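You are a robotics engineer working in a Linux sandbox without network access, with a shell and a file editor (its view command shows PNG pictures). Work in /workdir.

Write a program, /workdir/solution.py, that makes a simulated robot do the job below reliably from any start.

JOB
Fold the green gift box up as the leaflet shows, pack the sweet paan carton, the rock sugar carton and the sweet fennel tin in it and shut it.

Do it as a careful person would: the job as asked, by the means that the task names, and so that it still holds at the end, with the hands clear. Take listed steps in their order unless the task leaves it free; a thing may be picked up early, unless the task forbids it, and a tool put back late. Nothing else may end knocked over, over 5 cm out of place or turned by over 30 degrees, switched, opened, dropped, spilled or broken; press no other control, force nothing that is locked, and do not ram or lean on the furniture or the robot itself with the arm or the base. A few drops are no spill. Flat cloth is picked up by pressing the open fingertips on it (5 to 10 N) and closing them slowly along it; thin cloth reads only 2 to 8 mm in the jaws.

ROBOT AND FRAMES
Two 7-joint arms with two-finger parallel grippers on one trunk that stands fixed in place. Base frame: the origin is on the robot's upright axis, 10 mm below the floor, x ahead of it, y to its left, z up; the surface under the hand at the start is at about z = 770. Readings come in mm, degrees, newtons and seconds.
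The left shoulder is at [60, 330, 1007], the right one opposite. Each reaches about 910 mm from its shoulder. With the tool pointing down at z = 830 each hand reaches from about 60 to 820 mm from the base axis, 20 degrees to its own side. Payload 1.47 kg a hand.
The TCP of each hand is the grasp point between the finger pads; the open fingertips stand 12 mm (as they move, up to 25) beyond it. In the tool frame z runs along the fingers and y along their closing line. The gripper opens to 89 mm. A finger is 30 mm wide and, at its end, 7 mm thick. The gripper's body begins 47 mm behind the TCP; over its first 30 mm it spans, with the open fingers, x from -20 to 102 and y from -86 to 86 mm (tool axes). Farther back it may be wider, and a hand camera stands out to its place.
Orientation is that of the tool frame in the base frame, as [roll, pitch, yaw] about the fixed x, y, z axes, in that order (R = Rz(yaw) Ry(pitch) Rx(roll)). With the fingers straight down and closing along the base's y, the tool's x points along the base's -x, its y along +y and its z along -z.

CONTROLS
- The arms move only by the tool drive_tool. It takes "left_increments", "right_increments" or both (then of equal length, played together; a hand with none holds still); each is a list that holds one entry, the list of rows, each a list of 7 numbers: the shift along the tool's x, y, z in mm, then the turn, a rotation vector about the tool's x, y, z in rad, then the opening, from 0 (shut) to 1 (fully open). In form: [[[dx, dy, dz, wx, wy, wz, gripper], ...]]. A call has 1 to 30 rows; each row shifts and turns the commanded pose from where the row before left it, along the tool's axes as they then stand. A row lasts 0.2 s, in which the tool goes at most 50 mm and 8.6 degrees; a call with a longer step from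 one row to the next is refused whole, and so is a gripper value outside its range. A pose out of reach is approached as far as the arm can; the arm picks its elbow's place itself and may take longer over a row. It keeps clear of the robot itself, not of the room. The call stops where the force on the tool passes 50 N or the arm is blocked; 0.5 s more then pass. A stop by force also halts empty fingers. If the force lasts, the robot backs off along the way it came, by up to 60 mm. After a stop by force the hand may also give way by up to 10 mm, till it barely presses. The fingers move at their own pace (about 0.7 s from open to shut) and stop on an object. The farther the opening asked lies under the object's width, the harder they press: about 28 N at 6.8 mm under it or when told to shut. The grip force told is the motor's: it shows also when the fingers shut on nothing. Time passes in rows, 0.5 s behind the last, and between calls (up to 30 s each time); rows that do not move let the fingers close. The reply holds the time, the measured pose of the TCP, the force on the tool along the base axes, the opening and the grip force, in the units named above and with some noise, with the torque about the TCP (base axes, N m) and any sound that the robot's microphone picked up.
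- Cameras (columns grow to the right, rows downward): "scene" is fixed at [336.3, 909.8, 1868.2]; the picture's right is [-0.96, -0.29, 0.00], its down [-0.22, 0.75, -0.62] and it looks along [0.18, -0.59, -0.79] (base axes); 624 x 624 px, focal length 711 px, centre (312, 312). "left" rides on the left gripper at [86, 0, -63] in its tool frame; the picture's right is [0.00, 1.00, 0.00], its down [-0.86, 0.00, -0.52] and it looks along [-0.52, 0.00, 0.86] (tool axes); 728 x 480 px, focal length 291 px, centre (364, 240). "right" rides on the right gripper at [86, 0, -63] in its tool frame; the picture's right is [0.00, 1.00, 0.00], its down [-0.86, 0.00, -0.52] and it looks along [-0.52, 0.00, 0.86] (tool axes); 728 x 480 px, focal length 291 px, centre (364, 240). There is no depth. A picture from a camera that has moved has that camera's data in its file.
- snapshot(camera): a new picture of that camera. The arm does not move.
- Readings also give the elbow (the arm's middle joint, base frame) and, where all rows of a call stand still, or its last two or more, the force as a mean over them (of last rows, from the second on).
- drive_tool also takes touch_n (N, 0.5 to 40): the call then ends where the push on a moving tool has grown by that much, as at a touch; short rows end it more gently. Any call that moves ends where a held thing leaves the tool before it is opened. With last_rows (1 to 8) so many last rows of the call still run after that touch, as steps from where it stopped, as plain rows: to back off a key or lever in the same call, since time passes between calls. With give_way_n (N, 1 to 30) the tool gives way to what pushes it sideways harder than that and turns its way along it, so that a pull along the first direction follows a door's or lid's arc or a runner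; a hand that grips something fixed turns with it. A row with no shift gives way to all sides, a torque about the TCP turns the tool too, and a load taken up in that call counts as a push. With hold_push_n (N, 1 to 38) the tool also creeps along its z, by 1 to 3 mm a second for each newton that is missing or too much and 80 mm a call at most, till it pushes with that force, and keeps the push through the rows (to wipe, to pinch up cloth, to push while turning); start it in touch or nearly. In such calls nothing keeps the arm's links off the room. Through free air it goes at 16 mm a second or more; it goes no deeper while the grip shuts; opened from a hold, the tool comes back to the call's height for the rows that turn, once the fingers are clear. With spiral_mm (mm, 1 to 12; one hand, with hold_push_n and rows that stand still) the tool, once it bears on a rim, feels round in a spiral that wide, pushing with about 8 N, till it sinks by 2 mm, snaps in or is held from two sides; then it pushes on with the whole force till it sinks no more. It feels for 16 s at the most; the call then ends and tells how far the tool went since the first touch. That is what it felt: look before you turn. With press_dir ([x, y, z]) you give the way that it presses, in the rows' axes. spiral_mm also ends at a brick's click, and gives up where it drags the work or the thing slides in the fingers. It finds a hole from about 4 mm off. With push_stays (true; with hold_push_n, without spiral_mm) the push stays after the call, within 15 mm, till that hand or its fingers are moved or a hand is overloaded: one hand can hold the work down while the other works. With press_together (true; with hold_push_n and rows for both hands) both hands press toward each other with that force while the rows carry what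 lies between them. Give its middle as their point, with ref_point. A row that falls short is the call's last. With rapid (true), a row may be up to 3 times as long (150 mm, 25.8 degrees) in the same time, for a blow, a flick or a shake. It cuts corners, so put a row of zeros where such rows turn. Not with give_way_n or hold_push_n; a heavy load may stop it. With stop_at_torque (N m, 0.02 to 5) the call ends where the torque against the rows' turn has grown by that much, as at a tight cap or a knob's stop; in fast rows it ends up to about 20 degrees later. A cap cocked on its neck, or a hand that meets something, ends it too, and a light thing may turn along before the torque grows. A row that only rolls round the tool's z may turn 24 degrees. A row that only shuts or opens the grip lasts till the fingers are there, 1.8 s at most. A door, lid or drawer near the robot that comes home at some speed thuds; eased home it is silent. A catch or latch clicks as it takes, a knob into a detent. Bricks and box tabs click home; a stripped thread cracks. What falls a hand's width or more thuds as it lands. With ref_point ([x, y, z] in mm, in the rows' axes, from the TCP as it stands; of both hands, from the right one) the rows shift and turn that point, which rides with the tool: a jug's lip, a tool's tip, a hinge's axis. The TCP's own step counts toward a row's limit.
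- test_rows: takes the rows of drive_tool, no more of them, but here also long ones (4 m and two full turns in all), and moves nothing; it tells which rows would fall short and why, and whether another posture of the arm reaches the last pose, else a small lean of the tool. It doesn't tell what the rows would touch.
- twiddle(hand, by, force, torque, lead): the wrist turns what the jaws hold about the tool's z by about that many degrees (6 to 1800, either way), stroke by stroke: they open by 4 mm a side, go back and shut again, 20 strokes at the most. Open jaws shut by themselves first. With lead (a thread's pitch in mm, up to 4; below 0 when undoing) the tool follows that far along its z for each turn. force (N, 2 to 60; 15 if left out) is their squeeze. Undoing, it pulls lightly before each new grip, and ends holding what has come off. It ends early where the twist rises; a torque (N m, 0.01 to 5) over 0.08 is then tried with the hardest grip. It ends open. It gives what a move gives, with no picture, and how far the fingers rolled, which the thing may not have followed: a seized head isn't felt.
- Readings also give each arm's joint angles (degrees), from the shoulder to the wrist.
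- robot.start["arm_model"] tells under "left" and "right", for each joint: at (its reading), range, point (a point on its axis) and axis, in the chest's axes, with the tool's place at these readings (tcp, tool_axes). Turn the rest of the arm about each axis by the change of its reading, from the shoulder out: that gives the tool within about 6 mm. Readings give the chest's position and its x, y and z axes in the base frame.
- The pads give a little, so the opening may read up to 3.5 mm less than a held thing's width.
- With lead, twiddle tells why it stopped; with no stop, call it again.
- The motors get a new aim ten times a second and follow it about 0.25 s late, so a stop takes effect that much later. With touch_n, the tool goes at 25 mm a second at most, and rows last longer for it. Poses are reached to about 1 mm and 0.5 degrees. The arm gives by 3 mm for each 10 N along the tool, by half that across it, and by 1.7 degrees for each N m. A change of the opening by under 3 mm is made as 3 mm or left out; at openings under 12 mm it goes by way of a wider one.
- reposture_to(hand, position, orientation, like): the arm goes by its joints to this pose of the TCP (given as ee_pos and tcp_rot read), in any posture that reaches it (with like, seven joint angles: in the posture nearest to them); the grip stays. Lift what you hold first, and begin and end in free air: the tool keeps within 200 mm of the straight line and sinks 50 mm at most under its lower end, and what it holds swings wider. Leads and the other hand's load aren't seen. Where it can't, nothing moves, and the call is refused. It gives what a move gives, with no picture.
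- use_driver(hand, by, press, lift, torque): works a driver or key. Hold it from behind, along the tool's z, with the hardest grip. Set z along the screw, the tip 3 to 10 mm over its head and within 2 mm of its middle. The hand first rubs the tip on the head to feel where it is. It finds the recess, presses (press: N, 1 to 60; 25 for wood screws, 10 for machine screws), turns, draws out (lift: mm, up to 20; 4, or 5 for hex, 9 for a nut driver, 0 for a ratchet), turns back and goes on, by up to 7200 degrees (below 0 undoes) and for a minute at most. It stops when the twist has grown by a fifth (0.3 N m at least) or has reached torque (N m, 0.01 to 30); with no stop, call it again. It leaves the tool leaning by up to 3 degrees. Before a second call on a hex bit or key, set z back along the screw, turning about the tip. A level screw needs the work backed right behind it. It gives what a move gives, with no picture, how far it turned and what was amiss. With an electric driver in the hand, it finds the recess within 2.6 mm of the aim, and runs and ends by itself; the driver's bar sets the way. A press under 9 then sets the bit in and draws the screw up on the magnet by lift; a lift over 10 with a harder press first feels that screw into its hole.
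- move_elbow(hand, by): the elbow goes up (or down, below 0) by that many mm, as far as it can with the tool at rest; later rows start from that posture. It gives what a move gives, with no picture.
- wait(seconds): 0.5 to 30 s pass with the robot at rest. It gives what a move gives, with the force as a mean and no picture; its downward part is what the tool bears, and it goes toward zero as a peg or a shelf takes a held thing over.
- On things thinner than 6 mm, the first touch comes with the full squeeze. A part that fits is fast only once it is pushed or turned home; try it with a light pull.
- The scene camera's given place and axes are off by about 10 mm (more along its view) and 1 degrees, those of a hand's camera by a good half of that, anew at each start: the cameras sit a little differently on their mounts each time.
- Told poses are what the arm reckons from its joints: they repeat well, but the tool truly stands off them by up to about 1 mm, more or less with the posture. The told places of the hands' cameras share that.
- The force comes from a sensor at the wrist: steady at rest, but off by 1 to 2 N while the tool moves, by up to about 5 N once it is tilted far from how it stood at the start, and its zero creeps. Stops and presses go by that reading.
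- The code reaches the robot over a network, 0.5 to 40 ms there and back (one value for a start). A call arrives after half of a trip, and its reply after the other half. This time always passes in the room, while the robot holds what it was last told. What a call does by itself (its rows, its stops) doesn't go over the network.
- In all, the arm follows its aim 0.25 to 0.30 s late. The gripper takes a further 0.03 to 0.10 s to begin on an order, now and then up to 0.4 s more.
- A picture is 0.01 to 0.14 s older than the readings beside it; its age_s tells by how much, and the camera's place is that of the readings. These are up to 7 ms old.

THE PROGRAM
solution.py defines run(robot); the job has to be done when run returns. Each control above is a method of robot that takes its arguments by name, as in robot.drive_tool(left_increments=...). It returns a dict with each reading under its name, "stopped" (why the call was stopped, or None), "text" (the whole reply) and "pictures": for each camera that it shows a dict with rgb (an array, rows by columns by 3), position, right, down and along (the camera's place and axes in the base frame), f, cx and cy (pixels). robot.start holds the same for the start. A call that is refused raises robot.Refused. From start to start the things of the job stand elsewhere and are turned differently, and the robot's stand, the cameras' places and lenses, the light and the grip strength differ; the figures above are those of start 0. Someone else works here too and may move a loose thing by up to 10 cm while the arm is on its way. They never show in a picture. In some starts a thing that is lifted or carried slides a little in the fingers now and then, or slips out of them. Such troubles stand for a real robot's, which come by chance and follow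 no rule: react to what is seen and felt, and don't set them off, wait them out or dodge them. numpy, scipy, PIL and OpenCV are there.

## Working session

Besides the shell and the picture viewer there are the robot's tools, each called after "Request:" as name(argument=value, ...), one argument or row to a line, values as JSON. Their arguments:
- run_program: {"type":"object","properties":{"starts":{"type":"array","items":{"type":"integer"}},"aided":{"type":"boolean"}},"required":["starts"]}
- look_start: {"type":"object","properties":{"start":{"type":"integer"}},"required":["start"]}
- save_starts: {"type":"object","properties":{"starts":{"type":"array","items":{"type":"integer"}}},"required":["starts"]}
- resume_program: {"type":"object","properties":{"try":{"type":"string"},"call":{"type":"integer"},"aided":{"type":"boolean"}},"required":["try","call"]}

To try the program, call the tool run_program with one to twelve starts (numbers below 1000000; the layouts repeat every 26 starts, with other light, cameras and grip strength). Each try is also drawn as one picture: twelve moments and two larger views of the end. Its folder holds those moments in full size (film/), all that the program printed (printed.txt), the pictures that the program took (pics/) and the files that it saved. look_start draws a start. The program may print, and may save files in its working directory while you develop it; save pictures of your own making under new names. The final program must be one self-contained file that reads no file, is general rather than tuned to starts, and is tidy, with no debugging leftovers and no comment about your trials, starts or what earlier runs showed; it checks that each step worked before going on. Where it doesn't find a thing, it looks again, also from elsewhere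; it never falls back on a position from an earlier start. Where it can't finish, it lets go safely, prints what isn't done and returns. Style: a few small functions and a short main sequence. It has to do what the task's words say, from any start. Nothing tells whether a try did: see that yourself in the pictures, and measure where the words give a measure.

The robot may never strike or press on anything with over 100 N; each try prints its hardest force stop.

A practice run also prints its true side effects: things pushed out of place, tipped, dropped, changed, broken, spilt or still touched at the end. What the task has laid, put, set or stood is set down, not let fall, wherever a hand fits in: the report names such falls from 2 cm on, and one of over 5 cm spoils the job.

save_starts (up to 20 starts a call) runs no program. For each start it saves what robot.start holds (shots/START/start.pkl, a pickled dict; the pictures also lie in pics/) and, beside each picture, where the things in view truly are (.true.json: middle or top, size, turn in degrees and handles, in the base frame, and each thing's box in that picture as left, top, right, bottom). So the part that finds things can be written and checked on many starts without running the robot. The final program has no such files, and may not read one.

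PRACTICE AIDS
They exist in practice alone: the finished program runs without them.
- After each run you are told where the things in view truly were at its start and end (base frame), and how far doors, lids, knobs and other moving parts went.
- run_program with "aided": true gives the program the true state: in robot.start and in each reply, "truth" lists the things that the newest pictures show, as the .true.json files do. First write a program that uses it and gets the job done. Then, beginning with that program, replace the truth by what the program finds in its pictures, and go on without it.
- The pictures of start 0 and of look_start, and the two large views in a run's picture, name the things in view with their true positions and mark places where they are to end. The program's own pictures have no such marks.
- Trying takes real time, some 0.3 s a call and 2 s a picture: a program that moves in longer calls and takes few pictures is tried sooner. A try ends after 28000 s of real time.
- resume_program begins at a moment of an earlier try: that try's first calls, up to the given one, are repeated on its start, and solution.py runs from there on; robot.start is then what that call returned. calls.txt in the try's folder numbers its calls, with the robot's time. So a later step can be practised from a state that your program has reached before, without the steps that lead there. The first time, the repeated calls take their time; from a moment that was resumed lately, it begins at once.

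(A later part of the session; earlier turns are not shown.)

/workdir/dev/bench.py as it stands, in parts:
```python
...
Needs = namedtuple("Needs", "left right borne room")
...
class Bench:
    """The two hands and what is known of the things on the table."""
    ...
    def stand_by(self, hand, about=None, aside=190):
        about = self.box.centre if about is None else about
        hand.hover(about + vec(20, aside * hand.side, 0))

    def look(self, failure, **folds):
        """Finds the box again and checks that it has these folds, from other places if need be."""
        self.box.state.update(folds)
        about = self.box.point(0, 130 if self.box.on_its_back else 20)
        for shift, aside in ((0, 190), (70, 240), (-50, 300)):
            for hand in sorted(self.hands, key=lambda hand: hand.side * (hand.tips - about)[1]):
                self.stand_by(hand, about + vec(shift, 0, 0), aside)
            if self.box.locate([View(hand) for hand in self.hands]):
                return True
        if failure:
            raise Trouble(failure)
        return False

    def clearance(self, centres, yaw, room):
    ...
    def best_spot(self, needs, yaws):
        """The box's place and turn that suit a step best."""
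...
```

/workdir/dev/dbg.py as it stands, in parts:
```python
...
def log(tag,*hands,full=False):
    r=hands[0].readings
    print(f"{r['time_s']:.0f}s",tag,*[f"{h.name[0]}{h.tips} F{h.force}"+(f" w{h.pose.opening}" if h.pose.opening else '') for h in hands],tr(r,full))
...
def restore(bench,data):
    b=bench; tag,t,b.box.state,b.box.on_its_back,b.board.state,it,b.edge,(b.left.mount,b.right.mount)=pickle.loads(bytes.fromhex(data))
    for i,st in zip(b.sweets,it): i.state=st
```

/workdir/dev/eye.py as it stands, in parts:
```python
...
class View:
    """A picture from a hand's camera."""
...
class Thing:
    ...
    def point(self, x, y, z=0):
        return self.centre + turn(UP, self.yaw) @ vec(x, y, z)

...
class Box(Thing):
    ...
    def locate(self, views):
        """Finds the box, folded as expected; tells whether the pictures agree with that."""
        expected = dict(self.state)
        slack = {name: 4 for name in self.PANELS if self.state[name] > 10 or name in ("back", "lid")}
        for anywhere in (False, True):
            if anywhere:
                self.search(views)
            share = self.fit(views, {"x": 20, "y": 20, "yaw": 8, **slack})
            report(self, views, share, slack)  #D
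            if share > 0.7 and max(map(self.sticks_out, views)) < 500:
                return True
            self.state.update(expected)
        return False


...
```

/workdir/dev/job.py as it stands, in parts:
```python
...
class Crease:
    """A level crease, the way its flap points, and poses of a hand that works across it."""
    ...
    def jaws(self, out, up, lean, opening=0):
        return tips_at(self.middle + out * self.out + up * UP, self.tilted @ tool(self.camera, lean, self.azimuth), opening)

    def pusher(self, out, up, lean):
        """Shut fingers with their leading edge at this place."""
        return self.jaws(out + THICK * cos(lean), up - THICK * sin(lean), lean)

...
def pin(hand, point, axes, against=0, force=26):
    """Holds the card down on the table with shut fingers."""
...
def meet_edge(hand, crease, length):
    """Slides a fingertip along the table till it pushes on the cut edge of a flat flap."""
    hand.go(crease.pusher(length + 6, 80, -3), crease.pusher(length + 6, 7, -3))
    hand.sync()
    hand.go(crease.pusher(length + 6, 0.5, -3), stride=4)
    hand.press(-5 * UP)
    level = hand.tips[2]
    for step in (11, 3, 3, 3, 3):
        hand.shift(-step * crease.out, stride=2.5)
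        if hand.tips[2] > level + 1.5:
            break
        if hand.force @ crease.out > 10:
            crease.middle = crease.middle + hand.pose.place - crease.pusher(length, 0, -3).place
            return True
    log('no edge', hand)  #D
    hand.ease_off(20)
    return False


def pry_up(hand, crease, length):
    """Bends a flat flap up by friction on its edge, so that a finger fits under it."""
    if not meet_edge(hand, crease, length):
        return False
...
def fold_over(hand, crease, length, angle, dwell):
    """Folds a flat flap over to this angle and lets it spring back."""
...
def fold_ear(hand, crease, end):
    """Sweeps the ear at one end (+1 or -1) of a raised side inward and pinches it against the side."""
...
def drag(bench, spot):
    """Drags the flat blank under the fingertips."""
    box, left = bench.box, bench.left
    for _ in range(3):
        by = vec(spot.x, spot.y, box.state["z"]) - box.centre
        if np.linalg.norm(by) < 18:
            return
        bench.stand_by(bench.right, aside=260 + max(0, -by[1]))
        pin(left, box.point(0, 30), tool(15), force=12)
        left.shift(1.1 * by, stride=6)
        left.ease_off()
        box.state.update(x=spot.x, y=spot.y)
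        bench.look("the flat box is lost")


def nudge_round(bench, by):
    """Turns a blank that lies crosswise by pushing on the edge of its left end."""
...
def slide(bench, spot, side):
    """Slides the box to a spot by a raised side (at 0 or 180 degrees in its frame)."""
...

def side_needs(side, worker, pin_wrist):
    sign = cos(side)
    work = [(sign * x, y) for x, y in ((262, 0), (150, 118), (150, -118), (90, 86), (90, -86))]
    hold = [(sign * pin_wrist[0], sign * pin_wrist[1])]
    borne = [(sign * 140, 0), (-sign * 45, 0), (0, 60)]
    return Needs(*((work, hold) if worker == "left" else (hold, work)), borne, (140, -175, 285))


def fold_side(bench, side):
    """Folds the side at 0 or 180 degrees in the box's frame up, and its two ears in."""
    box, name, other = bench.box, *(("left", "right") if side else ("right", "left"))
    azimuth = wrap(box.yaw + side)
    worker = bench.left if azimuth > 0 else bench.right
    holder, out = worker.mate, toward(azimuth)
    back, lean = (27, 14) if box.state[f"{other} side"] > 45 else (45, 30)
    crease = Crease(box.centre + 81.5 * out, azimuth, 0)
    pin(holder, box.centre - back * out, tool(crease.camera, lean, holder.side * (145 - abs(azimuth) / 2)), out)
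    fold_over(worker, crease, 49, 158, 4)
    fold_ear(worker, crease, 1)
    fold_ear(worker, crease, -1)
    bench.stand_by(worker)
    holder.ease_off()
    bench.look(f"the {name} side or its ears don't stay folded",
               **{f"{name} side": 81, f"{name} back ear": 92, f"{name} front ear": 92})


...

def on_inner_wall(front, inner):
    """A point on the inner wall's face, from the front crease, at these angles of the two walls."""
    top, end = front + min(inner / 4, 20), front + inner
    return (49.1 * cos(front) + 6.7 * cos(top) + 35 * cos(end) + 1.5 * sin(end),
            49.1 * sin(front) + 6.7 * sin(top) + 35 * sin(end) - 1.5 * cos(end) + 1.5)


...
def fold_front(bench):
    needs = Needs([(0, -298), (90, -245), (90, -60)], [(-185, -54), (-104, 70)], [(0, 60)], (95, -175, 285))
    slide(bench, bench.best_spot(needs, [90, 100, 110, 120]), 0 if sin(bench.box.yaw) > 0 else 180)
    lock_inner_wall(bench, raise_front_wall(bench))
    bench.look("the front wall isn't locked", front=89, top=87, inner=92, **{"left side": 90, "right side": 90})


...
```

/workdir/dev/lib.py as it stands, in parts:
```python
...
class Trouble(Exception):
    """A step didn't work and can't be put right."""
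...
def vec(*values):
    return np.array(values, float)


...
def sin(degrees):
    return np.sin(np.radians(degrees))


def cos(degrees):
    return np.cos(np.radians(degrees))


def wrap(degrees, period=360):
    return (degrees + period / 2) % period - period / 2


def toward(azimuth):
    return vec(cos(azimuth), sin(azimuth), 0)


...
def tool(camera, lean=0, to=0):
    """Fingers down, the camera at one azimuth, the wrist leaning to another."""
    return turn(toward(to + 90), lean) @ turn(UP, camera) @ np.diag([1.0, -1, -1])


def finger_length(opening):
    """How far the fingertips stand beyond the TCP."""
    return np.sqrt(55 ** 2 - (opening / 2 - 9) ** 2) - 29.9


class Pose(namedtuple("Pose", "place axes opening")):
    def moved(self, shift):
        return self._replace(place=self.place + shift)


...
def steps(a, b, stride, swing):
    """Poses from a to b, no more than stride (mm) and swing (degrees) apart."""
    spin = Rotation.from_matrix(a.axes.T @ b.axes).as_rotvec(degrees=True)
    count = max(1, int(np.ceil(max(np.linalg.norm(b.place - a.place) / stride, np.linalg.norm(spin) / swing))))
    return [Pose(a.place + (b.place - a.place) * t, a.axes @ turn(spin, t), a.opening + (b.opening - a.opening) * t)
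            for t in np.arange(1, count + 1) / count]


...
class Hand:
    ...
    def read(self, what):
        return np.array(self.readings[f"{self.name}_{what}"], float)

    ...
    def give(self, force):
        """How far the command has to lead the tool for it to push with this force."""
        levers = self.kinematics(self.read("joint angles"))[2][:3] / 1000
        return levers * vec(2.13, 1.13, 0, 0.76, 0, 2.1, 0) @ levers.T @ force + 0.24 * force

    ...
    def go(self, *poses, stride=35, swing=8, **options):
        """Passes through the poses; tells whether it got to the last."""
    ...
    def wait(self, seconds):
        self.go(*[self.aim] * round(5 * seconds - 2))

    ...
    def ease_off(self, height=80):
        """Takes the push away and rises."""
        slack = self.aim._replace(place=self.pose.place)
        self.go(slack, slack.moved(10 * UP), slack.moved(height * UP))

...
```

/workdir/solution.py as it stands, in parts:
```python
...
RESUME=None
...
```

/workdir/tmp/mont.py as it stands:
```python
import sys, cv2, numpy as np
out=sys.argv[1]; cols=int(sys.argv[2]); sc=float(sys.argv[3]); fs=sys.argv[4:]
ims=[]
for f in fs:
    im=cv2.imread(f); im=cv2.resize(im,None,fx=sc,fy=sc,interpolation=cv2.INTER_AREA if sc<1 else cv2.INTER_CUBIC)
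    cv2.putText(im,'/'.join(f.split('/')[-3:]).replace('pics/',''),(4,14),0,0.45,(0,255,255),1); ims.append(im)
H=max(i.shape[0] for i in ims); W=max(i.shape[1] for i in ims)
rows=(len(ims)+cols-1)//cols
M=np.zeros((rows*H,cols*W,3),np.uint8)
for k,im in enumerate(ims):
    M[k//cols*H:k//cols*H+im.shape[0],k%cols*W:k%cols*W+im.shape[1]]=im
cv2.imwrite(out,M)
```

Request:
run_program(
  starts=[9],
  aided=true,
)

```text
start 9: the program ran to its end; ended at 246 s after 133 calls; force stops 0; side effects: none; picture: runs/045_start9/film.png
truly, at the start (base frame, mm): green gift box middle [563.0, 159.0, 759.0], turned -2.0 degrees; sweet paan carton middle [508.0, -202.0, 776.0], turned 73.0 degrees; green gift box inside top [563.0, 161.0, 761.0], turned -2.0 degrees; rock sugar carton middle [582.0, -240.0, 776.0], turned 73.0 degrees; sweet fennel tin middle [604.0, -134.0, 776.0], turned 73.0 degrees; sweets board middle [556.0, -180.0, 762.0], turned 73.0 degrees; green gift box left side middle [457.0, 163.0, 759.0], turned to -0.0 degrees (shut 90.0, open 0.0); green gift box left back ear middle [461.0, 259.0, 759.0], turned to 0.0 degrees (shut 90.0, open 0.0); green gift box left front ear middle [453.0, 66.0, 759.0], turned to -0.0 degrees (shut 90.0, open 0.0); green gift box back wall middle [567.0, 255.0, 759.0], turned to -0.0 degrees (shut 90.0, open 0.0); green gift box front wall middle [559.0, 63.0, 759.0], turned to -0.0 degrees (shut 90.0, open 0.0); green gift box wall top middle [558.0, 35.0, 759.0], turned to -0.0 degrees (shut 90.0, open 0.0); green gift box inner wall middle [557.0, 7.0, 759.0], turned to 0.0 degrees (shut 90.0, open 0.0); green gift box left lid wing middle [475.0, 353.0, 759.0], turned to 0.0 degrees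 (shut 90.0, open 0.0); green gift box lid middle [571.0, 346.0, 759.0], turned to 0.0 degrees (shut 90.0, open 0.0); green gift box right side middle [669.0, 155.0, 759.0], turned to -0.0 degrees (shut 90.0, open 0.0)
truly, at the end (base frame, mm): green gift box middle [477.0, 138.0, 759.0], turned 94.0 degrees; sweet paan carton middle [508.0, -202.0, 776.0], turned 73.0 degrees; green gift box inside top [476.0, 138.0, 761.0], turned 94.0 degrees; rock sugar carton middle [582.0, -240.0, 776.0], turned 73.0 degrees; sweet fennel tin middle [604.0, -134.0, 776.0], turned 73.0 degrees; sweets board middle [556.0, -180.0, 762.0], turned 73.0 degrees; green gift box right side middle [471.0, 223.0, 784.0], turned to 81.5 degrees (shut 90.0, open 0.0); green gift box right back ear middle [405.0, 190.0, 787.0], turned to 90.6 degrees (shut 90.0, open 0.0); green gift box left back ear middle [389.0, 43.0, 783.0], turned to -8.2 degrees (shut 90.0, open 0.0); green gift box right front ear middle [540.0, 199.0, 788.0], turned to 91.0 degrees (shut 90.0, open 0.0); green gift box left side middle [484.0, 54.0, 784.0], turned to 83.8 degrees (shut 90.0, open 0.0); green gift box right lid wing middle [280.0, 218.0, 758.0], turned to 0.0 degrees (shut 90.0, open 0.0); green gift box left lid wing middle [295.0, 28.0, 758.0], turned to 0.0 degrees (shut 90.0, open 0.0); green gift box back wall middle [381.0, 130.0, 759.0], turned to -0.1 degrees (shut 90.0, open 0.0); green gift box left front ear middle [566.0, 85.0, 786.0], turned to 56.2 degrees (shut 90.0, open 0.0); green gift box front wall middle [573.0, 145.0, 759.0], turned to 0.0 degrees (shut 90.0, open 0.0)
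truly, parts that move: green gift box left side turns from 90 (shut) to 0 (open) degrees: -0 at the start, -0 to 146.7 on the way, 83.8 at the end; green gift box left back ear turns from 90 (shut) to 0 (open) degrees: 0 at the start, -27.9 to 0 on the way, -8.2 at the end; green gift box left front ear turns from 90 (shut) to 0 (open) degrees: -0 at the start, -27.9 to 103.2 on the way, 56.2 at the end; green gift box back wall turns from 90 (shut) to 0 (open) degrees: -0 at the start, -0.5 to -0 on the way, -0.1 at the end; green gift box front wall turns from 90 (shut) to 0 (open) degrees: -0 at the start, -0 to 0.1 on the way, 0 at the end; green gift box wall top turns from 90 (shut) to 0 (open) degrees: -0 at the start, -0 to 0.7 on the way, 0.7 at the end; green gift box inner wall turns from 90 (shut) to 0 (open) degrees: 0 at the start, 0 to 0 on the way, -0 at the end; green gift box left lid wing turns from 90 (shut) to 0 (open) degrees: 0 at the start, 0 to 0 on the way, 0 at the end
 SEE gift box 0.96 [0, 0] [531.8 162.1 757.6] 39.9 err[ 0.8 -0.9] -0.1 b0 l1 | [531, 163, 759] y40 t0
spot [  1.7 488.  184.   39.9]
78s pin l[511.6 186.4 760.3] F[-0.2 -0.1 12.2] 
86s SEE gift box 0.95 [0, 0] [488.8 183.  757.6] 39.1 err[ 0.8 -1. ] -0.9 b1 l0 | [488, 184, 759] y40 t0
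93s pin r[453.5 153.  762.8] F[-2.3 -0.7 23.5] 
100s edge l[592.8 270.5 758.1] F[10.1  7.6  1.3] 
103s pried l[582.1 262.9 787.4] F[8.2 8.4 5.5] Rside:40 [487, 183, 759] y40 t0
114s over l[529.3 218.8 778.9] F[ 1.3  3.5 11.1] RBear:-26 RFear:-26 Rside:146 [487, 184, 759] y40 t0
124s ear l[520.4 268.1 773. ] F[-0.2  0.2  0.4] w12.1 RBear:167 RFear:-10 Rside:82 [488, 184, 759] y40 t0
137s ear l[574.9 202.1 773.3] F[1.2 2.  1.8] w12.3 RBear:91 RFear:169 Rside:86
147s SEE gift box 0.90 [0, 0] [487.5 181.7 757.6] 39.5 err[-0.5 -1.3] -0.5 b1 l0 rs78 | Rside:80 [488, 183, 759] y40 t0
== second 147.2
spot [ 144.7  488.   120.  -255. ]
spot [229.1 496.  168.  -75. ]
156s grip l[551.5 235.5 780.1] F[-0.2  0.1  0.2] w2.9 RFear:91 Rside:85 [487, 182, 759] y40 t0
161s slid l[466.1 201.7 781.3] F[0.3 0.2 0.1] w2.9 [486, 120, 760] y105 t0
168s SEE gift box 0.95 [0, 4] [486.2 120.  757.6] 104.2 err[0.2 0. ] -0.8 b0 l2 rs81 | Rside:84 [486, 120, 759] y105 t0
174s pin l[476.6 149.1 761. ] F[ 2.4  4.1 22.4] Rside:83
183s edge r[518.8 -12.1 758. ] F[ -1.  -10.7   9.7] 
186s pried r[514.8   0.3 786.4] F[ 2.9 -9.9  3.1] Lside:38 [485, 121, 759] y105 t0
197s over r[499.   68.7 778.8] F[-1.6 -6.2 10.3] LBear:-28 LFear:-28 Lside:147
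208s ear r[552.2  50.6 775.3] F[ 7.7 -1.2  0.1] w12.1 LBear:-8 LFear:103 Lside:87 Rside:81 [468, 113, 759] y93 t0 lid:-1
221s ear r[463.6  33.1 772.7] F[ 0.  -0.2  0.2] w12.3 LFear:56 Lside:88 Rside:82 [483, 140, 759] y97 t0 top:1
230s SEE gift box 0.69 [1201, 4] [477.5 138.1 757.6] 94.3 err[0.5 0.1] 0.3 b0 l2 rs80 ls84 | Lside:84 [477, 138, 759] y94 t0
230s SEE gift box 0.82 [1176, 13] [477.7 138.  757.6] 94.1 err[0.7 0. ] 0.1 b0 l1 rs79 ls83 | 
233s SEE gift box 0.77 [1011, 0] [479.1 137.6 757.6] 94.2 err[ 2.1 -0.4] 0.2 b1 l0 rs81 ls84 | 
233s SEE gift box 0.82 [1013, 0] [478.2 137.7 757.6] 93.9 err[ 1.2 -0.3] -0.1 b0 l0 rs81 ls84 | 
239s SEE gift box 0.15 [3432, 1030] [486.7 120.3 757.6] 103.1 err[  9.7 -17.7] 9.1 b1 l2 rs81 ls81 | 
239s SEE gift box 0.81 [1830, 3] [477.1 137.  757.6] 94.1 err[ 0.1 -1. ] 0.1 b0 l1 rs81 ls83 | 
Stopped: the left side or its ears don't stay folded. Not done: fold sides, fold front, fold back, fold wings and flap, set upright, pack, shut
```

```bash
cd /workdir && head -22 runs/045_start9/printed.txt | cut -c1-220; ls runs/045_start9 runs/045_start9/pics | tr '\n' ' ' | cut -c1-900
```

```text
== find_things 0.0
reposture left [  51.3  -15.5  -24.4  120.5   -6.6   73.7 -150.4]
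reposture right [  99.   -27.7  -65.5  117.4  -25.8   76.3 -137.2]
12s SEE gift box 1.00 [0, 0] [559.5 156.4 759.2] -2.7 err[-3.5 -2.6] -0.7 | [563, 159, 759] y-2 t0
12s SEE sweets boa 0.63  [ 551.1 -184.   759.2] 252.8 err[-4.9 -4. ] -0.2 | 
edge -2.0 385
== calibrate 11.5
21s touch l[561.5 195.8 760.6] F[0.6 0.6 5.1] [564, 159, 759] y-2 t0
{'name': 'green gift box', 'centre': [564.0, 159.0, 759.0], 'size': [163.0, 143.0, 3.0], 'yaw': -2.0, 'tilt': 0, 'foot_top_z': [758.0, 761.0]}
37s SEE gift box 0.98 [0, 0, 0, 0] [562.1 158.9 757.6] -2.6 err[-0.9 -0.1] -0.6 | [563, 159, 759] y-2 t0
mounts [ 0.8 -4.  -6.6 -0.1  0.3  0.1] [-3.  -3.   6.5 -0.1  0.3 -0.1] 0.586421755958902 0.555937230372176
== fold_sides 36.8
spot [170.1 592.  184.   -2.6]
45s pin l[561.7 188.7 760.4] F[ 1.  -0.2 10.6] 
52s SEE gift box 0.97 [0, 0] [592.3 182.3 757.6] -1.6 err[-0.7  0.3] -0.6 b-1 l3 | [593, 182, 759] y-1 t0
66s nudged l[498.6 395.9 757.9] F[3.6 2.  6.6] [532, 163, 759] y40 t0
72s SEE gift box 0.96 [0, 0] [531.8 162.1 757.6] 39.9 err[ 0.8 -0.9] -0.1 b0 l1 | [531, 163, 759] y40 t0
spot [  1.7 488.  184.   39.9]
78s pin l[511.6 186.4 760.3] F[-0.2 -0.1 12.2] 
86s SEE gift box 0.95 [0, 0] [488.8 183.  757.6] 39.1 err[ 0.8 -1. ] -0.9 b1 l0 | [488, 184, 759] y40 t0
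93s pin r[453.5 153.  762.8] F[-2.3 -0.7 23.5] 
100s edge l[592.8 270.5 758.1] F[10.1  7.6  1.3] 
runs/045_start9: calls.txt film film.png looks.pkl pics printed.txt solution.py states.pkl  runs/045_start9/pics: 000_left.json 000_left.png 000_right.json 000_right.png 000_scene.json 000_scene.png 007_left.json 007_left.png 008_right.json 008_right.png 017_left.json 017_left.png 020_left.json 020_left.png 022_left.json 022_left.png 026_right.json 026_right.png 038_left.json 038_left.png 039_right.json 039_right.png 051_left.json 051_left.png 052_right.json 052_right.png 063_left.json 063_left.png 064_right.json 064_right.png 099_left.json 099_left.png 100_right.json 100_right.png 111_left.json 111_left.png 112_right.json 112_right.png 149_left.json 149_left.png 150_right.json 150_right.png 153_left.json 153_left.png 154_right.json 154_right.png 157_left.json 157_left.png 158_right.json 158_right.png 
```

```bash
cd /workdir && ls runs/045_start9/film; sed -n 100,120p runs/045_start9/calls.txt | tr '\n' ';'; python3 tmp/mont.py tmp/m.jpg 3 0.8 $(ls runs/045_start9/film/* | sed -n 9,11p)
```

```text
00_0s.png
01_17s.png
02_35s.png
03_48s.png
04_72s.png
05_89s.png
06_110s.png
07_133s.png
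08_161s.png
09_180s.png
10_216s.png
11_246s.png
100 181.3 s drive_tool;101 182.3 s drive_tool;102 183.2 s drive_tool;103 186.4 s drive_tool;104 188.6 s drive_tool;105 192.9 s drive_tool;106 197.1 s drive_tool;107 200.0 s drive_tool;108 203.8 s drive_tool;109 207.1 s drive_tool;110 208.3 s drive_tool;111 211.6 s drive_tool;112 216.4 s drive_tool;113 219.9 s drive_tool;114 221.1 s drive_tool;115 223.6 s drive_tool;116 225.2 s drive_tool;117 227.3 s drive_tool;118 229.1 s drive_tool;119 229.9 s drive_tool;120 229.9 s snapshot;
```

View /workdir/tmp/m.jpg

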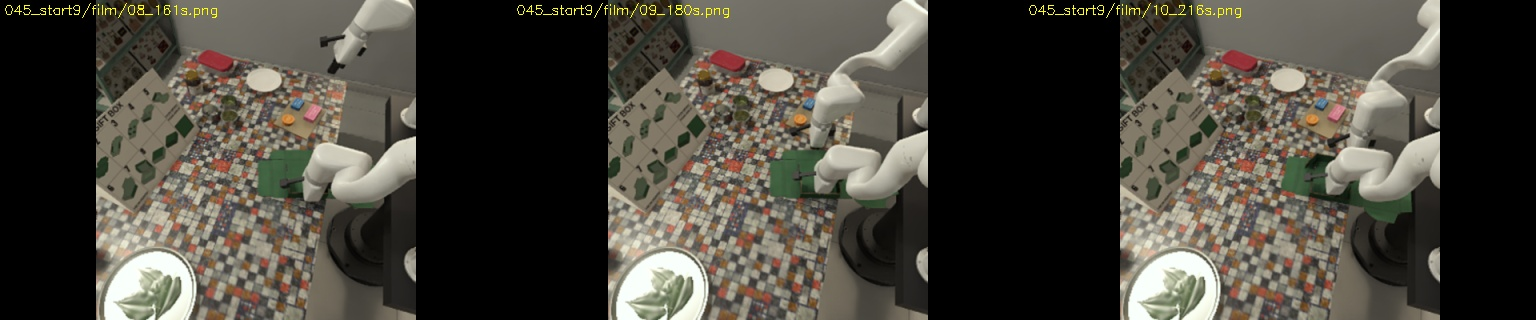

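```bash
cd /workdir && python3 - <<'EOF'
s=open('mk').read()
s=s.replace("res=(steps.index(a[1]),","res=(steps.index(a[1]) if a[1] in steps else 0,").replace("rd('eye','bench','job','main')\nopen","rd('eye','bench','job','main',*a[2:])\nopen")
open('mk','w').write(s)
EOF
cat >> dev/dbg.py <<'EOF'
def resumed(robot):
    b=Bench(robot); restore(b,RESUME[1])
    for h in b.hands:
        if np.linalg.norm(h.force)>3: h.aim=h.aim.moved(-h.give(h.force))
    return b,b.left,b.right,b.box
EOF
cat > dev/exp.py <<'EOF'
def run(robot):
    b,left,hand,box=resumed(robot); box.state.update(x=486.2,y=120,yaw=104.2)
    crease=Crease(box.centre+81.5*toward(-75.8),-75.8,0); crease.middle+=vec(518.8,-12.1,758)-(lambda p:p.place+p.axes[:,2]*finger_length(0))(crease.pusher(49,0,-3)); print(crease.middle-box.centre-81.5*toward(-75.8))
    along=toward(crease.azimuth+90)
    def pose(beyond, inside, opening=0, height=15):
        return crease.jaws(height * sin(7) - inside, height + inside * sin(7), 7, opening).moved((68.2 + beyond) * along)
    log('0',hand,left,full=True)
    hand.go(pose(50, -35, 0, 90), pose(50, -35), pose(50, -15), pose(38, 10), pose(18, 24), stride=20); log('swept',hand,left); View(hand)
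    hand.go(*[pose(18, 9, 36)] * 4,stride=10); log('open',hand,left); View(hand)
    for k in (10,0,-12,-25):
        hand.go(pose(k, 9, 36),stride=10); log(k,hand,left)
        if k in (0,-25): View(hand)
EOF
./mk 45 second exp
```

```text
runs/045_start9 call 79
```

Request:
resume_program(
  try="045_start9",
  call=107,
  aided=true,
)

```text
start 9: the program ran to its end; ended at 211 s after 10 calls; force stops 0; side effects: giftbox is still touched; giftbox left front ear is still touched; giftbox right side is still touched; picture: runs/046_start9/film.png
truly, at the start (base frame, mm): green gift box middle [563.0, 159.0, 759.0], turned -2.0 degrees; sweet paan carton middle [508.0, -202.0, 776.0], turned 73.0 degrees; green gift box inside top [563.0, 161.0, 761.0], turned -2.0 degrees; rock sugar carton middle [582.0, -240.0, 776.0], turned 73.0 degrees; sweet fennel tin middle [604.0, -134.0, 776.0], turned 73.0 degrees; sweets board middle [556.0, -180.0, 762.0], turned 73.0 degrees; green gift box left side middle [457.0, 163.0, 759.0], turned to -0.0 degrees (shut 90.0, open 0.0); green gift box left back ear middle [461.0, 259.0, 759.0], turned to 0.0 degrees (shut 90.0, open 0.0); green gift box left front ear middle [453.0, 66.0, 759.0], turned to -0.0 degrees (shut 90.0, open 0.0); green gift box back wall middle [567.0, 255.0, 759.0], turned to -0.0 degrees (shut 90.0, open 0.0); green gift box front wall middle [559.0, 63.0, 759.0], turned to -0.0 degrees (shut 90.0, open 0.0); green gift box wall top middle [558.0, 35.0, 759.0], turned to -0.0 degrees (shut 90.0, open 0.0); green gift box inner wall middle [557.0, 7.0, 759.0], turned to 0.0 degrees (shut 90.0, open 0.0); green gift box left lid wing middle [475.0, 353.0, 759.0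], turned to 0.0 degrees (shut 90.0, open 0.0); green gift box lid middle [571.0, 346.0, 759.0], turned to 0.0 degrees (shut 90.0, open 0.0); green gift box right side middle [669.0, 155.0, 759.0], turned to -0.0 degrees (shut 90.0, open 0.0)
truly, at the end (base frame, mm): green gift box middle [485.0, 121.0, 759.0], turned 105.0 degrees; sweet paan carton middle [508.0, -202.0, 776.0], turned 73.0 degrees; green gift box inside top [483.0, 120.0, 761.0], turned 105.0 degrees; rock sugar carton middle [582.0, -240.0, 776.0], turned 73.0 degrees; sweet fennel tin middle [604.0, -134.0, 776.0], turned 73.0 degrees; green gift box left front ear middle [546.0, 64.0, 786.0], turned to 146.8 degrees (shut 90.0, open 0.0); green gift box left side middle [508.0, 37.0, 783.0], turned to 78.0 degrees (shut 90.0, open 0.0); green gift box right side middle [463.0, 202.0, 784.0], turned to 83.0 degrees (shut 90.0, open 0.0); green gift box right back ear middle [405.0, 158.0, 787.0], turned to 90.7 degrees (shut 90.0, open 0.0); green gift box right front ear middle [536.0, 192.0, 787.0], turned to 91.1 degrees (shut 90.0, open 0.0); green gift box front wall middle [578.0, 146.0, 759.0], turned to 0.0 degrees (shut 90.0, open 0.0); green gift box back wall middle [392.0, 95.0, 759.0], turned to 0.0 degrees (shut 90.0, open 0.0); green gift box wall top middle [605.0, 153.0, 759.0], turned to -0.0 degrees (shut 90.0, open 0.0); green gift box left back ear middle [417.0, 7.0, 782.0], turned to -11.4 degrees (shut 90.0, open 0.0); green gift box inner wall middle [631.0, 160.0, 759.0], turned to -0.0 degrees (shut 90.0, open 0.0); green gift box lid middle [304.0, 71.0, 759.0], turned to -0.4 degrees (shut 90.0, open 0.0)
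truly, parts that move: green gift box left side turns from 90 (shut) to 0 (open) degrees: -0 at the start, -0 to 146.7 on the way, 78 at the end; green gift box left back ear turns from 90 (shut) to 0 (open) degrees: 0 at the start, -27.9 to 0 on the way, -11.4 at the end; green gift box left front ear turns from 90 (shut) to 0 (open) degrees: -0 at the start, -27.9 to 146.8 on the way, 146.8 at the end; green gift box back wall turns from 90 (shut) to 0 (open) degrees: -0 at the start, -0.5 to -0 on the way, 0 at the end; green gift box front wall turns from 90 (shut) to 0 (open) degrees: -0 at the start, -0 to 0.1 on the way, 0 at the end; green gift box wall top turns from 90 (shut) to 0 (open) degrees: -0 at the start, -0 to -0 on the way, -0 at the end; green gift box inner wall turns from 90 (shut) to 0 (open) degrees: 0 at the start, 0 to 0 on the way, -0 at the end; green gift box left lid wing turns from 90 (shut) to 0 (open) degrees: 0 at the start, 0 to 0 on the way, 0 at the end
[-0.8 -0.1  0.1]
200s 0 r[517.1  -7.6 836.3] F[ 0.3 -0.2  0. ] l[475.9 149.4 761.1] F[ 1.   4.3 23.5] Bwall:0 Fwall:0 LBear:-11 LFear:-11 Lside:84 RBear:91 RFear:91 Rside:83 [485, 121, 759] y105 t0 in:0 lid:0 top:0
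205s swept r[584.6  84.  774.7] F[ 0.9 -0.2 -0.2] l[475.8 149.2 761.1] F[ 1.2  3.9 23.2] LFear:86
206s open r[588.4  69.2 773. ] F[0.9 0.7 0.1] w36.1 l[475.8 149.2 761.1] F[ 0.7  3.8 23.2] LFear:87 Lside:79
208s 10 r[579.5  67.7 773.3] F[ 1.5  0.1 -0.1] w36.1 l[475.8 149.1 761.1] F[ 0.9  4.  23. ] LFear:105 Lside:78
209s 0 r[570.2  65.4 773.7] F[1.1 0.2 0. ] w36.1 l[475.8 149.1 761.1] F[ 0.9  3.8 23.2] LFear:122
210s -12 r[558.8  62.1 773.2] F[1.3 0.7 0. ] w36.1 l[475.8 149.1 761.1] F[ 0.5  3.8 23.3] LFear:138
211s -25 r[545.8  59.7 774. ] F[0.9 0.3 0.1] w36.1 l[475.7 149.  761.1] F[ 0.7  3.6 23.1] LFear:147
```

```bash
cd /workdir && cat > tmp/ed.py <<'EOF'
def edit(name,*pairs):
    p=f'/workdir/dev/{name}.py'; s=open(p).read()
    for a,b in zip(pairs[::2],pairs[1::2]):
        if isinstance(a,tuple):
            i=s.index(a[0]); j=s.index(a[1],i+1) if a[1] else len(s); s=s[:i]+b+s[j:]
        else:
            assert s.count(a)==1,(s.count(a),a); s=s.replace(a,b)
    open(p,'w').write(s)
EOF
cd tmp && python3 - <<'EOF'
from ed import edit
edit('job',
('    hand.go(*[pose(18, 9, 36)] * 4','\n\n# ---'),'''    hand.go(pose(22, 24), *[pose(22, 2, 50)] * 4, stride=5)
    hand.go(pose(0, 2, 50), pose(-25, 8, 38), pose(-25, 4, 12), stride=10)
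    hand.wait(1)
    log('ear', hand)  #D
    hand.go(*[pose(-25, 8, 38)] * 3, pose(22, 8, 38), pose(22, 8, 38, 90), stride=20)
''',
('    back, lean = (27, 14)','def on_inner_wall'),'''    back, lean = (25, 11) if box.state[f"{other} side"] > 45 else (45, 30)
    folds = {f"{name} side": 81, f"{name} back ear": 92, f"{name} front ear": 92}
    for again in range(3):
        crease = Crease(box.point(81.5 * cos(side), 0), box.yaw + side, 0)
        pin(holder, box.centre - back * out, tool(crease.camera, lean, holder.side * (145 - abs(azimuth) / 2)), out)
        if not again:
            fold_over(worker, crease, 49, 158, 4)
        fold_ear(worker, crease, 1)
        fold_ear(worker, crease, -1)
        bench.stand_by(worker)
        holder.ease_off()
        if bench.look(**folds):
            return
    raise Trouble(f"the {name} side or its ears don't stay folded")


def turn_lengthwise(bench):
    """The arms get in each other's way over a blank that lies crosswise."""
    box = bench.box
    for _ in range(3):
        azimuth = wrap(box.yaw - 75, 180) + 75
        if 22 < azimuth < 135:
            return
        needs = Needs([(135, 53), (-135, 53)], [(0, 53 - 250 * cos(box.yaw))], [(175, 53), (-175, 53)], (130, -185, 300))
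        drag(bench, bench.best_spot(needs, [box.yaw]))
        nudge_round(bench, (45 if azimuth < 75 else 115) - azimuth)
    raise Trouble("the flat box can't be turned")


def fold_first_side(bench):
    yaw = bench.box.yaw
    side = side_to_the_left(yaw)
    pin_wrist = 135 * toward(-145 - wrap(yaw + side) / 2) - vec(45, 0, 0)
    drag(bench, bench.best_spot(side_needs(side, "left", pin_wrist), [yaw]))
    fold_side(bench, side)


def fold_second_side(bench):
    side = 180 - side_to_the_left(bench.box.yaw)
    spot = min(bench.best_spot(side_needs(side, "right", (-77, 0)), [a - side for a in (-90, -75, -60)]),
               bench.best_spot(side_needs(side, "left", (-75, 15)), [a - side for a in (90, 105, 120)]))
    slide(bench, spot, 180 - side)
    fold_side(bench, side)


''',
'def side_needs(','''def side_to_the_left(yaw):
    return 0 if sin(yaw) > 0 else 180


def side_needs(''',
'0 if sin(bench.box.yaw) > 0 else 180','side_to_the_left(bench.box.yaw)')
s=open('/workdir/dev/job.py').read().replace('bench.look("','bench.check("'); open('/workdir/dev/job.py','w').write(s)
edit('bench','def look(self, failure, **folds):\n        """Finds the box again and checks that it has these folds, from other places if need be."""','def look(self, **expected):\n        """Finds the box again, from other places if need be; tells whether it is folded as expected."""',
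'self.box.state.update(folds)','self.box.state.update(expected)',
'''        if failure:
            raise Trouble(failure)
        return False
''','''        return False

    def check(self, failure, **expected):
        if not self.look(**expected):
            raise Trouble(failure)
''')
edit('eye','''            if share > 0.7 and max(map(self.sticks_out, views)) < 500:
                return True
''','''            if share > 0.7:
                return max(map(self.sticks_out, views)) < 400
''')
edit('main',('STEPS = ','\n\n'),'''STEPS = (find_things, calibrate, turn_lengthwise, fold_first_side, fold_second_side, fold_front, fold_back,
         fold_wings_and_flap, set_upright, pack, shut)''')
EOF
cd ..; ./mk
```

```text
(no output)
```

Request:
run_program(
  starts=[1],
  aided=true,
)

```text
start 1: the program ran to its end; ended at 631 s after 342 calls; force stops 0; side effects: none; picture: runs/047_start1/film.png
truly, at the start (base frame, mm): green gift box middle [549.0, 304.0, 763.0], turned -68.0 degrees; sweet paan carton middle [632.0, -114.0, 780.0], turned 171.0 degrees; green gift box inside top [550.0, 305.0, 764.0], turned -68.0 degrees; rock sugar carton middle [659.0, -35.0, 779.0], turned 171.0 degrees; sweet fennel tin middle [551.0, -28.0, 779.0], turned 171.0 degrees; green gift box inner wall middle [408.0, 248.0, 763.0], turned to -0.0 degrees (shut 90.0, open 0.0); green gift box wall top middle [433.0, 258.0, 763.0], turned to -0.0 degrees (shut 90.0, open 0.0); green gift box front wall middle [459.0, 269.0, 763.0], turned to -0.0 degrees (shut 90.0, open 0.0); green gift box right front ear middle [498.0, 170.0, 763.0], turned to -0.0 degrees (shut 90.0, open 0.0); green gift box left front ear middle [419.0, 366.0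, 763.0], turned to -0.0 degrees (shut 90.0, open 0.0); green gift box right side middle [588.0, 206.0, 763.0], turned to -0.0 degrees (shut 90.0, open 0.0); sweets board middle [603.0, -68.0, 765.0], turned 171.0 degrees; green gift box left side middle [509.0, 403.0, 763.0], turned to -0.0 degrees (shut 90.0, open 0.0); green gift box back wall middle [638.0, 340.0, 763.0], turned to -0.0 degrees (shut 90.0, open 0.0); green gift box right back ear middle [677.0, 242.0, 763.0], turned to 0.0 degrees (shut 90.0, open 0.0); green gift box left back ear middle [598.0, 439.0, 763.0], turned to 0.0 degrees (shut 90.0, open 0.0)
truly, at the end (base frame, mm): green gift box middle [502.0, 165.0, 763.0], turned 10.0 degrees; sweet paan carton middle [461.0, 158.0, 775.0], turned -80.0 degrees; green gift box inside top [502.0, 167.0, 764.0], turned 10.0 degrees; rock sugar carton middle [525.0, 201.0, 774.0], turned -169.0 degrees; sweet fennel tin middle [535.0, 148.0, 774.0], turned -148.0 degrees; green gift box lid flap middle [489.0, 240.0, 944.0], turned to 54.9 degrees (shut 90.0, open 0.0); green gift box lid middle [485.0, 261.0, 867.0], turned to 43.7 degrees (shut 90.0, open 0.0); green gift box left lid wing middle [412.0, 230.0, 869.0], turned to 89.4 degrees (shut 90.0, open 0.0); green gift box right lid wing middle [564.0, 256.0, 869.0], turned to 90.3 degrees (shut 90.0, open 0.0); sweets board middle [602.0, -70.0, 765.0], turned 172.0 degrees; green gift box wall top middle [514.0, 97.0, 812.0], turned to 87.1 degrees (shut 90.0, open 0.0); green gift box front wall middle [514.0, 94.0, 787.0], turned to 89.4 degrees (shut 90.0, open 0.0); green gift box back wall middle [487.0, 251.0, 782.0], turned to 50.5 degrees (shut 90.0, open 0.0); green gift box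 inner wall middle [513.0, 101.0, 788.0], turned to 92.1 degrees (shut 90.0, open 0.0); green gift box left back ear middle [437.0, 222.0, 788.0], turned to 90.3 degrees (shut 90.0, open 0.0); green gift box right back ear middle [543.0, 241.0, 788.0], turned to 90.1 degrees (shut 90.0, open 0.0)
truly, parts that move: green gift box inner wall turns from 90 (shut) to 0 (open) degrees: -0 at the start, -0 to 109.8 on the way, 92.1 at the end; green gift box wall top turns from 90 (shut) to 0 (open) degrees: -0 at the start, -0 to 91.8 on the way, 87.1 at the end; green gift box front wall turns from 90 (shut) to 0 (open) degrees: -0 at the start, -0 to 90.5 on the way, 89.4 at the end; green gift box right front ear turns from 90 (shut) to 0 (open) degrees: -0 at the start, -34.5 to 167.4 on the way, 89.6 at the end; green gift box left front ear turns from 90 (shut) to 0 (open) degrees: -0 at the start, -45.8 to 169.5 on the way, 89.6 at the end; green gift box right side turns from 90 (shut) to 0 (open) degrees: -0 at the start, -0 to 148.4 on the way, 89.4 at the end; green gift box left side turns from 90 (shut) to 0 (open) degrees: -0 at the start, -0 to 151.2 on the way, 89.4 at the end; green gift box back wall turns from 90 (shut) to 0 (open) degrees: -0 at the start, -0.4 to 90.5 on the way, 50.5 at the end
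4.  168.   10. ]
477s down l[515.5 100.2 784.6] F[-0.1 -0.2 -0.1] w9.4 Bwall:39 Fwall:90 [501, 167, 763] y10 t0 in:92
485s SEE gift box 0.82 [0, 0] [500.6 165.1 761.2] 10.5 err[-0.4 -1.9] 0.5 f90 t88 i92 b38 l-1 f49 rs91 rw93 ls91 lw90 | Fwall:89 Lwing:89 top:87
== pack 485.4
match 0.64 15 488s SEE sweet paan 0.71  [ 632.2 -114.8  769.2] 351.8 err[0.2 0.2] -0.2 | 
496s grip 6.7 r[ 631.1 -115.8  776.5] F[ 0.1 -0.3  0.2] w45.5 
504s set 6.5 r[460.3 159.8 772.3] F[ 0.  -0.6 -0.6] w45.5 
512s SEE gift box 0.81 [0, 0] [499.2 165.2 761.2] 10.3 err[-0.8 -0.8] 0.3 f90 t89 i92 b38 l-1 f50 rs91 rw93 ls91 lw89 | [500, 166, 763] y10 t0
match 0.81 15 514s SEE rock sugar 0.92  [657.4 -35.8 769.2] 262.9 err[-0.6  0.2] -89.1 | 
526s grip 5.5 l[658.3 -35.7 776.8] F[ 0.2 -0.3 -0.3] w58.1 
533s set 6.4 l[522.8 202.7 773.3] F[ 0.  -0.5 -0.7] w58.1 
reposture right [  6.6  -0.1  32.2 117.6  -9.8  46.6  29.7]
544s SEE gift box 0.82 [0, 0] [499.3 165.  761.2] 10.3 err[-0.7 -1. ] 0.3 f90 t89 i92 b38 l-1 f50 rs91 rw93 ls91 lw89 | 
reposture right [  7.8  34.9  25.6  76.3 -15.1  72.1  18.8]
match 0.69 15 549s SEE sweet fenn 0.87  [549.9 -30.9 769.2] 331.0 err[-0.1 -0.9] -21.0 | 
557s grip 17.7 r[550.1 -30.6 776.3] F[ 0.  -0.9 -0.1] w53.2 
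566s set 17.7 r[532.2 148.7 771.5] F[ 0.  -0.2 -0.2] w53.2 
573s SEE gift box 0.82 [0, 0] [499.4 164.5 761.2] 10.3 err[-0.6 -1.5] 0.3 f90 t93 i95 b38 l-1 f49 rs92 rw93 ls91 lw89 | 
== shut 573.1
589s up l[493.9 196.9 846. ] F[ 0.  -0.3  2. ] r[510.7  90.9 809.9] F[-0.1 -1.5  7.8] Bwall:90 lid:51
596s tucked l[495.7 192.1 835.1] F[-1.5  2.1  4.7] r[513.   88.1 813.2] F[-0.5 -4.  -0.2] Bwall:89 RBear:90 flap:94 lid:66
598s in l[496.4 188.5 828.9] F[-7.2  3.7 16.4] r[513.   88.4 813.4] F[ 1.2 -2.9 -0.4] Bwall:90 flap:97 lid:72
609s home l[498.2 189.8 828.5] F[-2.3  1.9 14.3] Bwall:88 [502, 165, 763] y10 t0 flap:92 lid:75
615s SEE gift box 0.64 [7589, 6041] [501.5 163.8 761.2] 9.9 err[-0.5 -1.2] -0.1 f90 t93 i95 b88 l90 f88 rs92 rw93 ls91 lw89 | Bwall:50 flap:55 lid:44
615s SEE gift box 0.11 [5519, 0] [326.2  46.9 761.2] 189.5 err[-175.8 -118.1] -0.5 f90 t93 i95 b90 l92 f88 rs92 rw93 ls91 lw89 | 
620s SEE gift box 0.70 [5795, 4063] [501.3 162.7 761.2] 11.3 err[-0.7 -2.3] 1.3 f89 t93 i95 b88 l90 f88 rs94 rw93 ls91 lw89 | 
reposture left [  5.7 -29.1 -25.2 142.7 -14.9  46.7   4.9]
626s SEE gift box 0.76 [2736, 0] [501.9 166.1 761.2] 9.7 err[-0.1  1.1] -0.3 f87 t94 i95 b87 l90 f88 rs89 rw93 ls90 lw89 | 
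Stopped: the lid doesn't stay shut. Not done: shut
```

```bash
cd /workdir
sed -n '/== fold_second/,/== pack/p' runs/047_start1/printed.txt | cut -c1-190 | sed 's/  */ /g; s/gift box //'
```

```text
== fold_second_side 116.7
spot [ 38.9 440. 184. -75. ]
spot [343.2 488. 192. 105. ]
124s grip l[468.5 286.4 784.6] F[-0.3 0. 0.2] w2.8 Lside:85 [504, 211, 763] y-65 t0
128s slid l[418.7 264.9 785.3] F[-0.1 -0.2 0.2] w2.8 [441, 184, 763] y-75 t0
135s SEE 0.97 [0, 0] [440.8 183.6 761.2] 285.7 err[-0.2 -0.4] 0.7 b-1 l2 ls86 | 
142s pin l[433.5 206.7 764. ] F[-2.4 7.3 22.8] 
148s edge r[477.4 52.4 761.2] F[ 0.4 -11.6 7.1] 
152s pried r[473.8 65.6 791.6] F[ 4.4 -10. 4.2] Rside:41
162s over r[455.7 133.5 781.7] F[-1.3 -6.1 11.1] RBear:-34 RFear:-34 Rside:148
175s ear r[503.7 119.3 776.2] F[-0.3 -1. 0.3] w12.2 RBear:167 RFear:-14 Rside:85 [441, 183, 763] y-75 t0
189s ear r[420.8 96.5 776.3] F[ 1.4 -2.2 0.1] w12.9 RBear:90 RFear:167
198s SEE 0.95 [0, 0] [440.8 181.9 761.2] 285.6 err[-0.2 -0.1] 0.6 b0 l1 rs82 ls86 | RFear:93 Rside:81 [441, 182, 763] y-75 t0
== fold_front 197.9
spot [410.1 472. 168. 120. ]
205s grip l[419.2 262. 785.3] F[-0.4 -0.3 0.1] w2.8 [442, 181, 763] y-74 t0
211s slid l[549.6 356.7 785.2] F[-0.7 -0.1 1. ] w2.8 RFear:92 [473, 324, 763] y-157 t0
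220s SEE 0.88 [0, 0] [472.2 324.1 761.2] 203.4 err[-0.8 0.1] 0.4 b-2 l3 rs82 ls87 | 
229s grip l[549.1 356.9 784.5] F[-0.3 0. 0.2] w2.8 
236s slid l[514.2 95.6 784.5] F[-0.3 -0.1 0.4] w2.8 [472, 167, 763] y120 t0
reposture left [-30.1 -33.8 27.4 145.5 15.8 48. 2. ]
246s SEE 0.89 [0, 0] [474. 168.4 761.2] 120.4 err[2. 0.4] 0.4 b-1 l3 rs82 ls86 | [472, 168, 763] y120 t0
255s pin r[452.3 158.4 766.4] F[-1.8 -5. 22.6] 
264s edge l[626.4 260.4 761.5] F[9.5 3.8 1.2] 
267s pried l[614. 254.1 793.3] F[8.7 5.4 4.9] [471, 168, 763] y120 t0 in:21 top:21
274s SEE 0.72 [0] [473.6 170.1 761.2] 120.6 err[2.6 1.1] 0.6 i16 b-1 l3 rs82 ls86 | [471, 169, 763] y120 t0 in:5 top:5
284s L l[585.1 259.5 804.6] F[ 4.8 -0.5 2.7] Fwall:3 [467, 173, 763] y124 t0 in:24 top:44
289s up l[501.8 210.9 829.9] F[ 1. -1.2 2.9] Fwall:76 [468, 173, 763] y124 t0 in:22 top:64
294s rolled l[516.4 220.1 794. ] F[-2.7 -4.2 0.7] w30.4 r[449.8 161.4 766.6] F[-3.1 -0.3 21.5] Fwall:87 LFear:90 Lside:90 RFear:90 Rside:90 in:100 top:51
297s shut l[520.2 221.3 777.5] F[-2.9 -4.3 1.2] w10.1 r[451.4 162.1 766.5] F[-1.3 1.8 20. ] Fwall:90 [470, 173, 763] y123 t0 in:110 top:70
310s pressed l[521. 222.3 777.5] F[ 0.6 1.3 -1. ] w10.5 r[554.9 162.4 815. ] F[ 3.7 -4.8 34.4] Rside:89 [469, 177, 763] y121 t0 in:109
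 !! ['heard: click, click']
323s pressed l[520.7 222.4 777.6] F[ 0.3 1.1 -0.9] w9.4 r[550.6 163.4 812.7] F[ 3.6 -5.3 35. ] Lside:89 [468, 177, 763] y121 t0 in:90 top:91
334s SEE 0.97 [0, 0] [470.3 178.3 761.2] 121.1 err[1.3 1.3] 0.1 f92 t88 i92 b-1 l3 rs91 ls90 | Fwall:89 [469, 177, 763] y121 t0 in:89 top:90
== fold_back 334.2
spot [280.2 672. 208. 60. ]
347s moved l[712.1 187.1 840.3] F[-1.1 -0.1 1.8] w9.4 Bwall:17 Fwall:90 LBear:91 [663, 213, 796] y60 t23 in:90 lid:6
356s tipped l[591.7 255.4 903. ] F[-0.4 0.1 2.7] w9.4 Bwall:89 LBear:90 [607, 244, 834] y60 t89 lid:0
[-96.6 101.5 72.3 146.5 -19.3 -6.6 -1.5]
reposture left [-117.9 18.1 108.5 123.2 -25.2 47. 18.7]
371s SEE 0.96 [0, 0] [671.7 209.2 761.2] 60.4 err[17.7 -8.8] 0.4 f94 t88 i92 b42 l0 rs91 ls91 | Fwall:89 RBear:89 [654, 218, 810] y60 t42 top:89
== fold_wings_and_flap 371.1
379s pin r[504.4 275.2 765.1] F[ 2.9 -9.3 25.4] Bwall:42
386s edge l[557.3 416.5 761.7] F[6.6 9.6 1. ] [654, 218, 811] y60 t42
389s pried l[551.6 408.8 784.3] F[4.8 9.4 3.1] Rwing:37 [654, 219, 811] y60 t42
398s over l[524.2 357.2 771.3] F[0.4 0.9 4.3] Rwing:162 [654, 219, 810] y60 t42
412s edge l[408.3 357.8 761.4] F[-10.9 7.4 10.6] Rwing:90
415s pried l[416.7 353. 785.2] F[-9. 5.8 4.1] flap:38
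421s over l[444.4 337.8 792.1] F[-3.2 0. 4.5] flap:92
431s SEE 0.98 [5, 0] [670.7 210.6 761.2] 61.0 err[16.7 -8.4] 1.0 f94 t88 i92 b42 l1 f48 rs91 rw93 ls90 | flap:48
437s pin l[518.2 323.7 763.9] F[ 3.1 4.4 22.8] 
443s edge r[435.6 200.3 760.9] F[-5.4 -9.7 9.2] 
447s pried r[439.5 207.4 781.4] F[ -5.1 -10.7 2.4] Lwing:32
456s over r[470.5 262.4 772.4] F[-0.5 -0.8 4. ] Lwing:161
465s SEE 0.91 [14, 0] [670.3 211.1 761.2] 60.9 err[16.3 -7.9] 0.9 f94 t88 i92 b42 l1 f49 rs91 rw93 ls90 lw91 | 
== set_upright 464.9
spot [101.9 504. 168. 10. ]
477s down l[515.5 100.2 784.6] F[-0.1 -0.2 -0.1] w9.4 Bwall:39 Fwall:90 [501, 167, 763] y10 t0 in:92
485s SEE 0.82 [0, 0] [500.6 165.1 761.2] 10.5 err[-0.4 -1.9] 0.5 f90 t88 i92 b38 l-1 f49 rs91 rw93 ls91 lw90 | Fwall:89 Lwing:89 top:87
== pack 485.4
```

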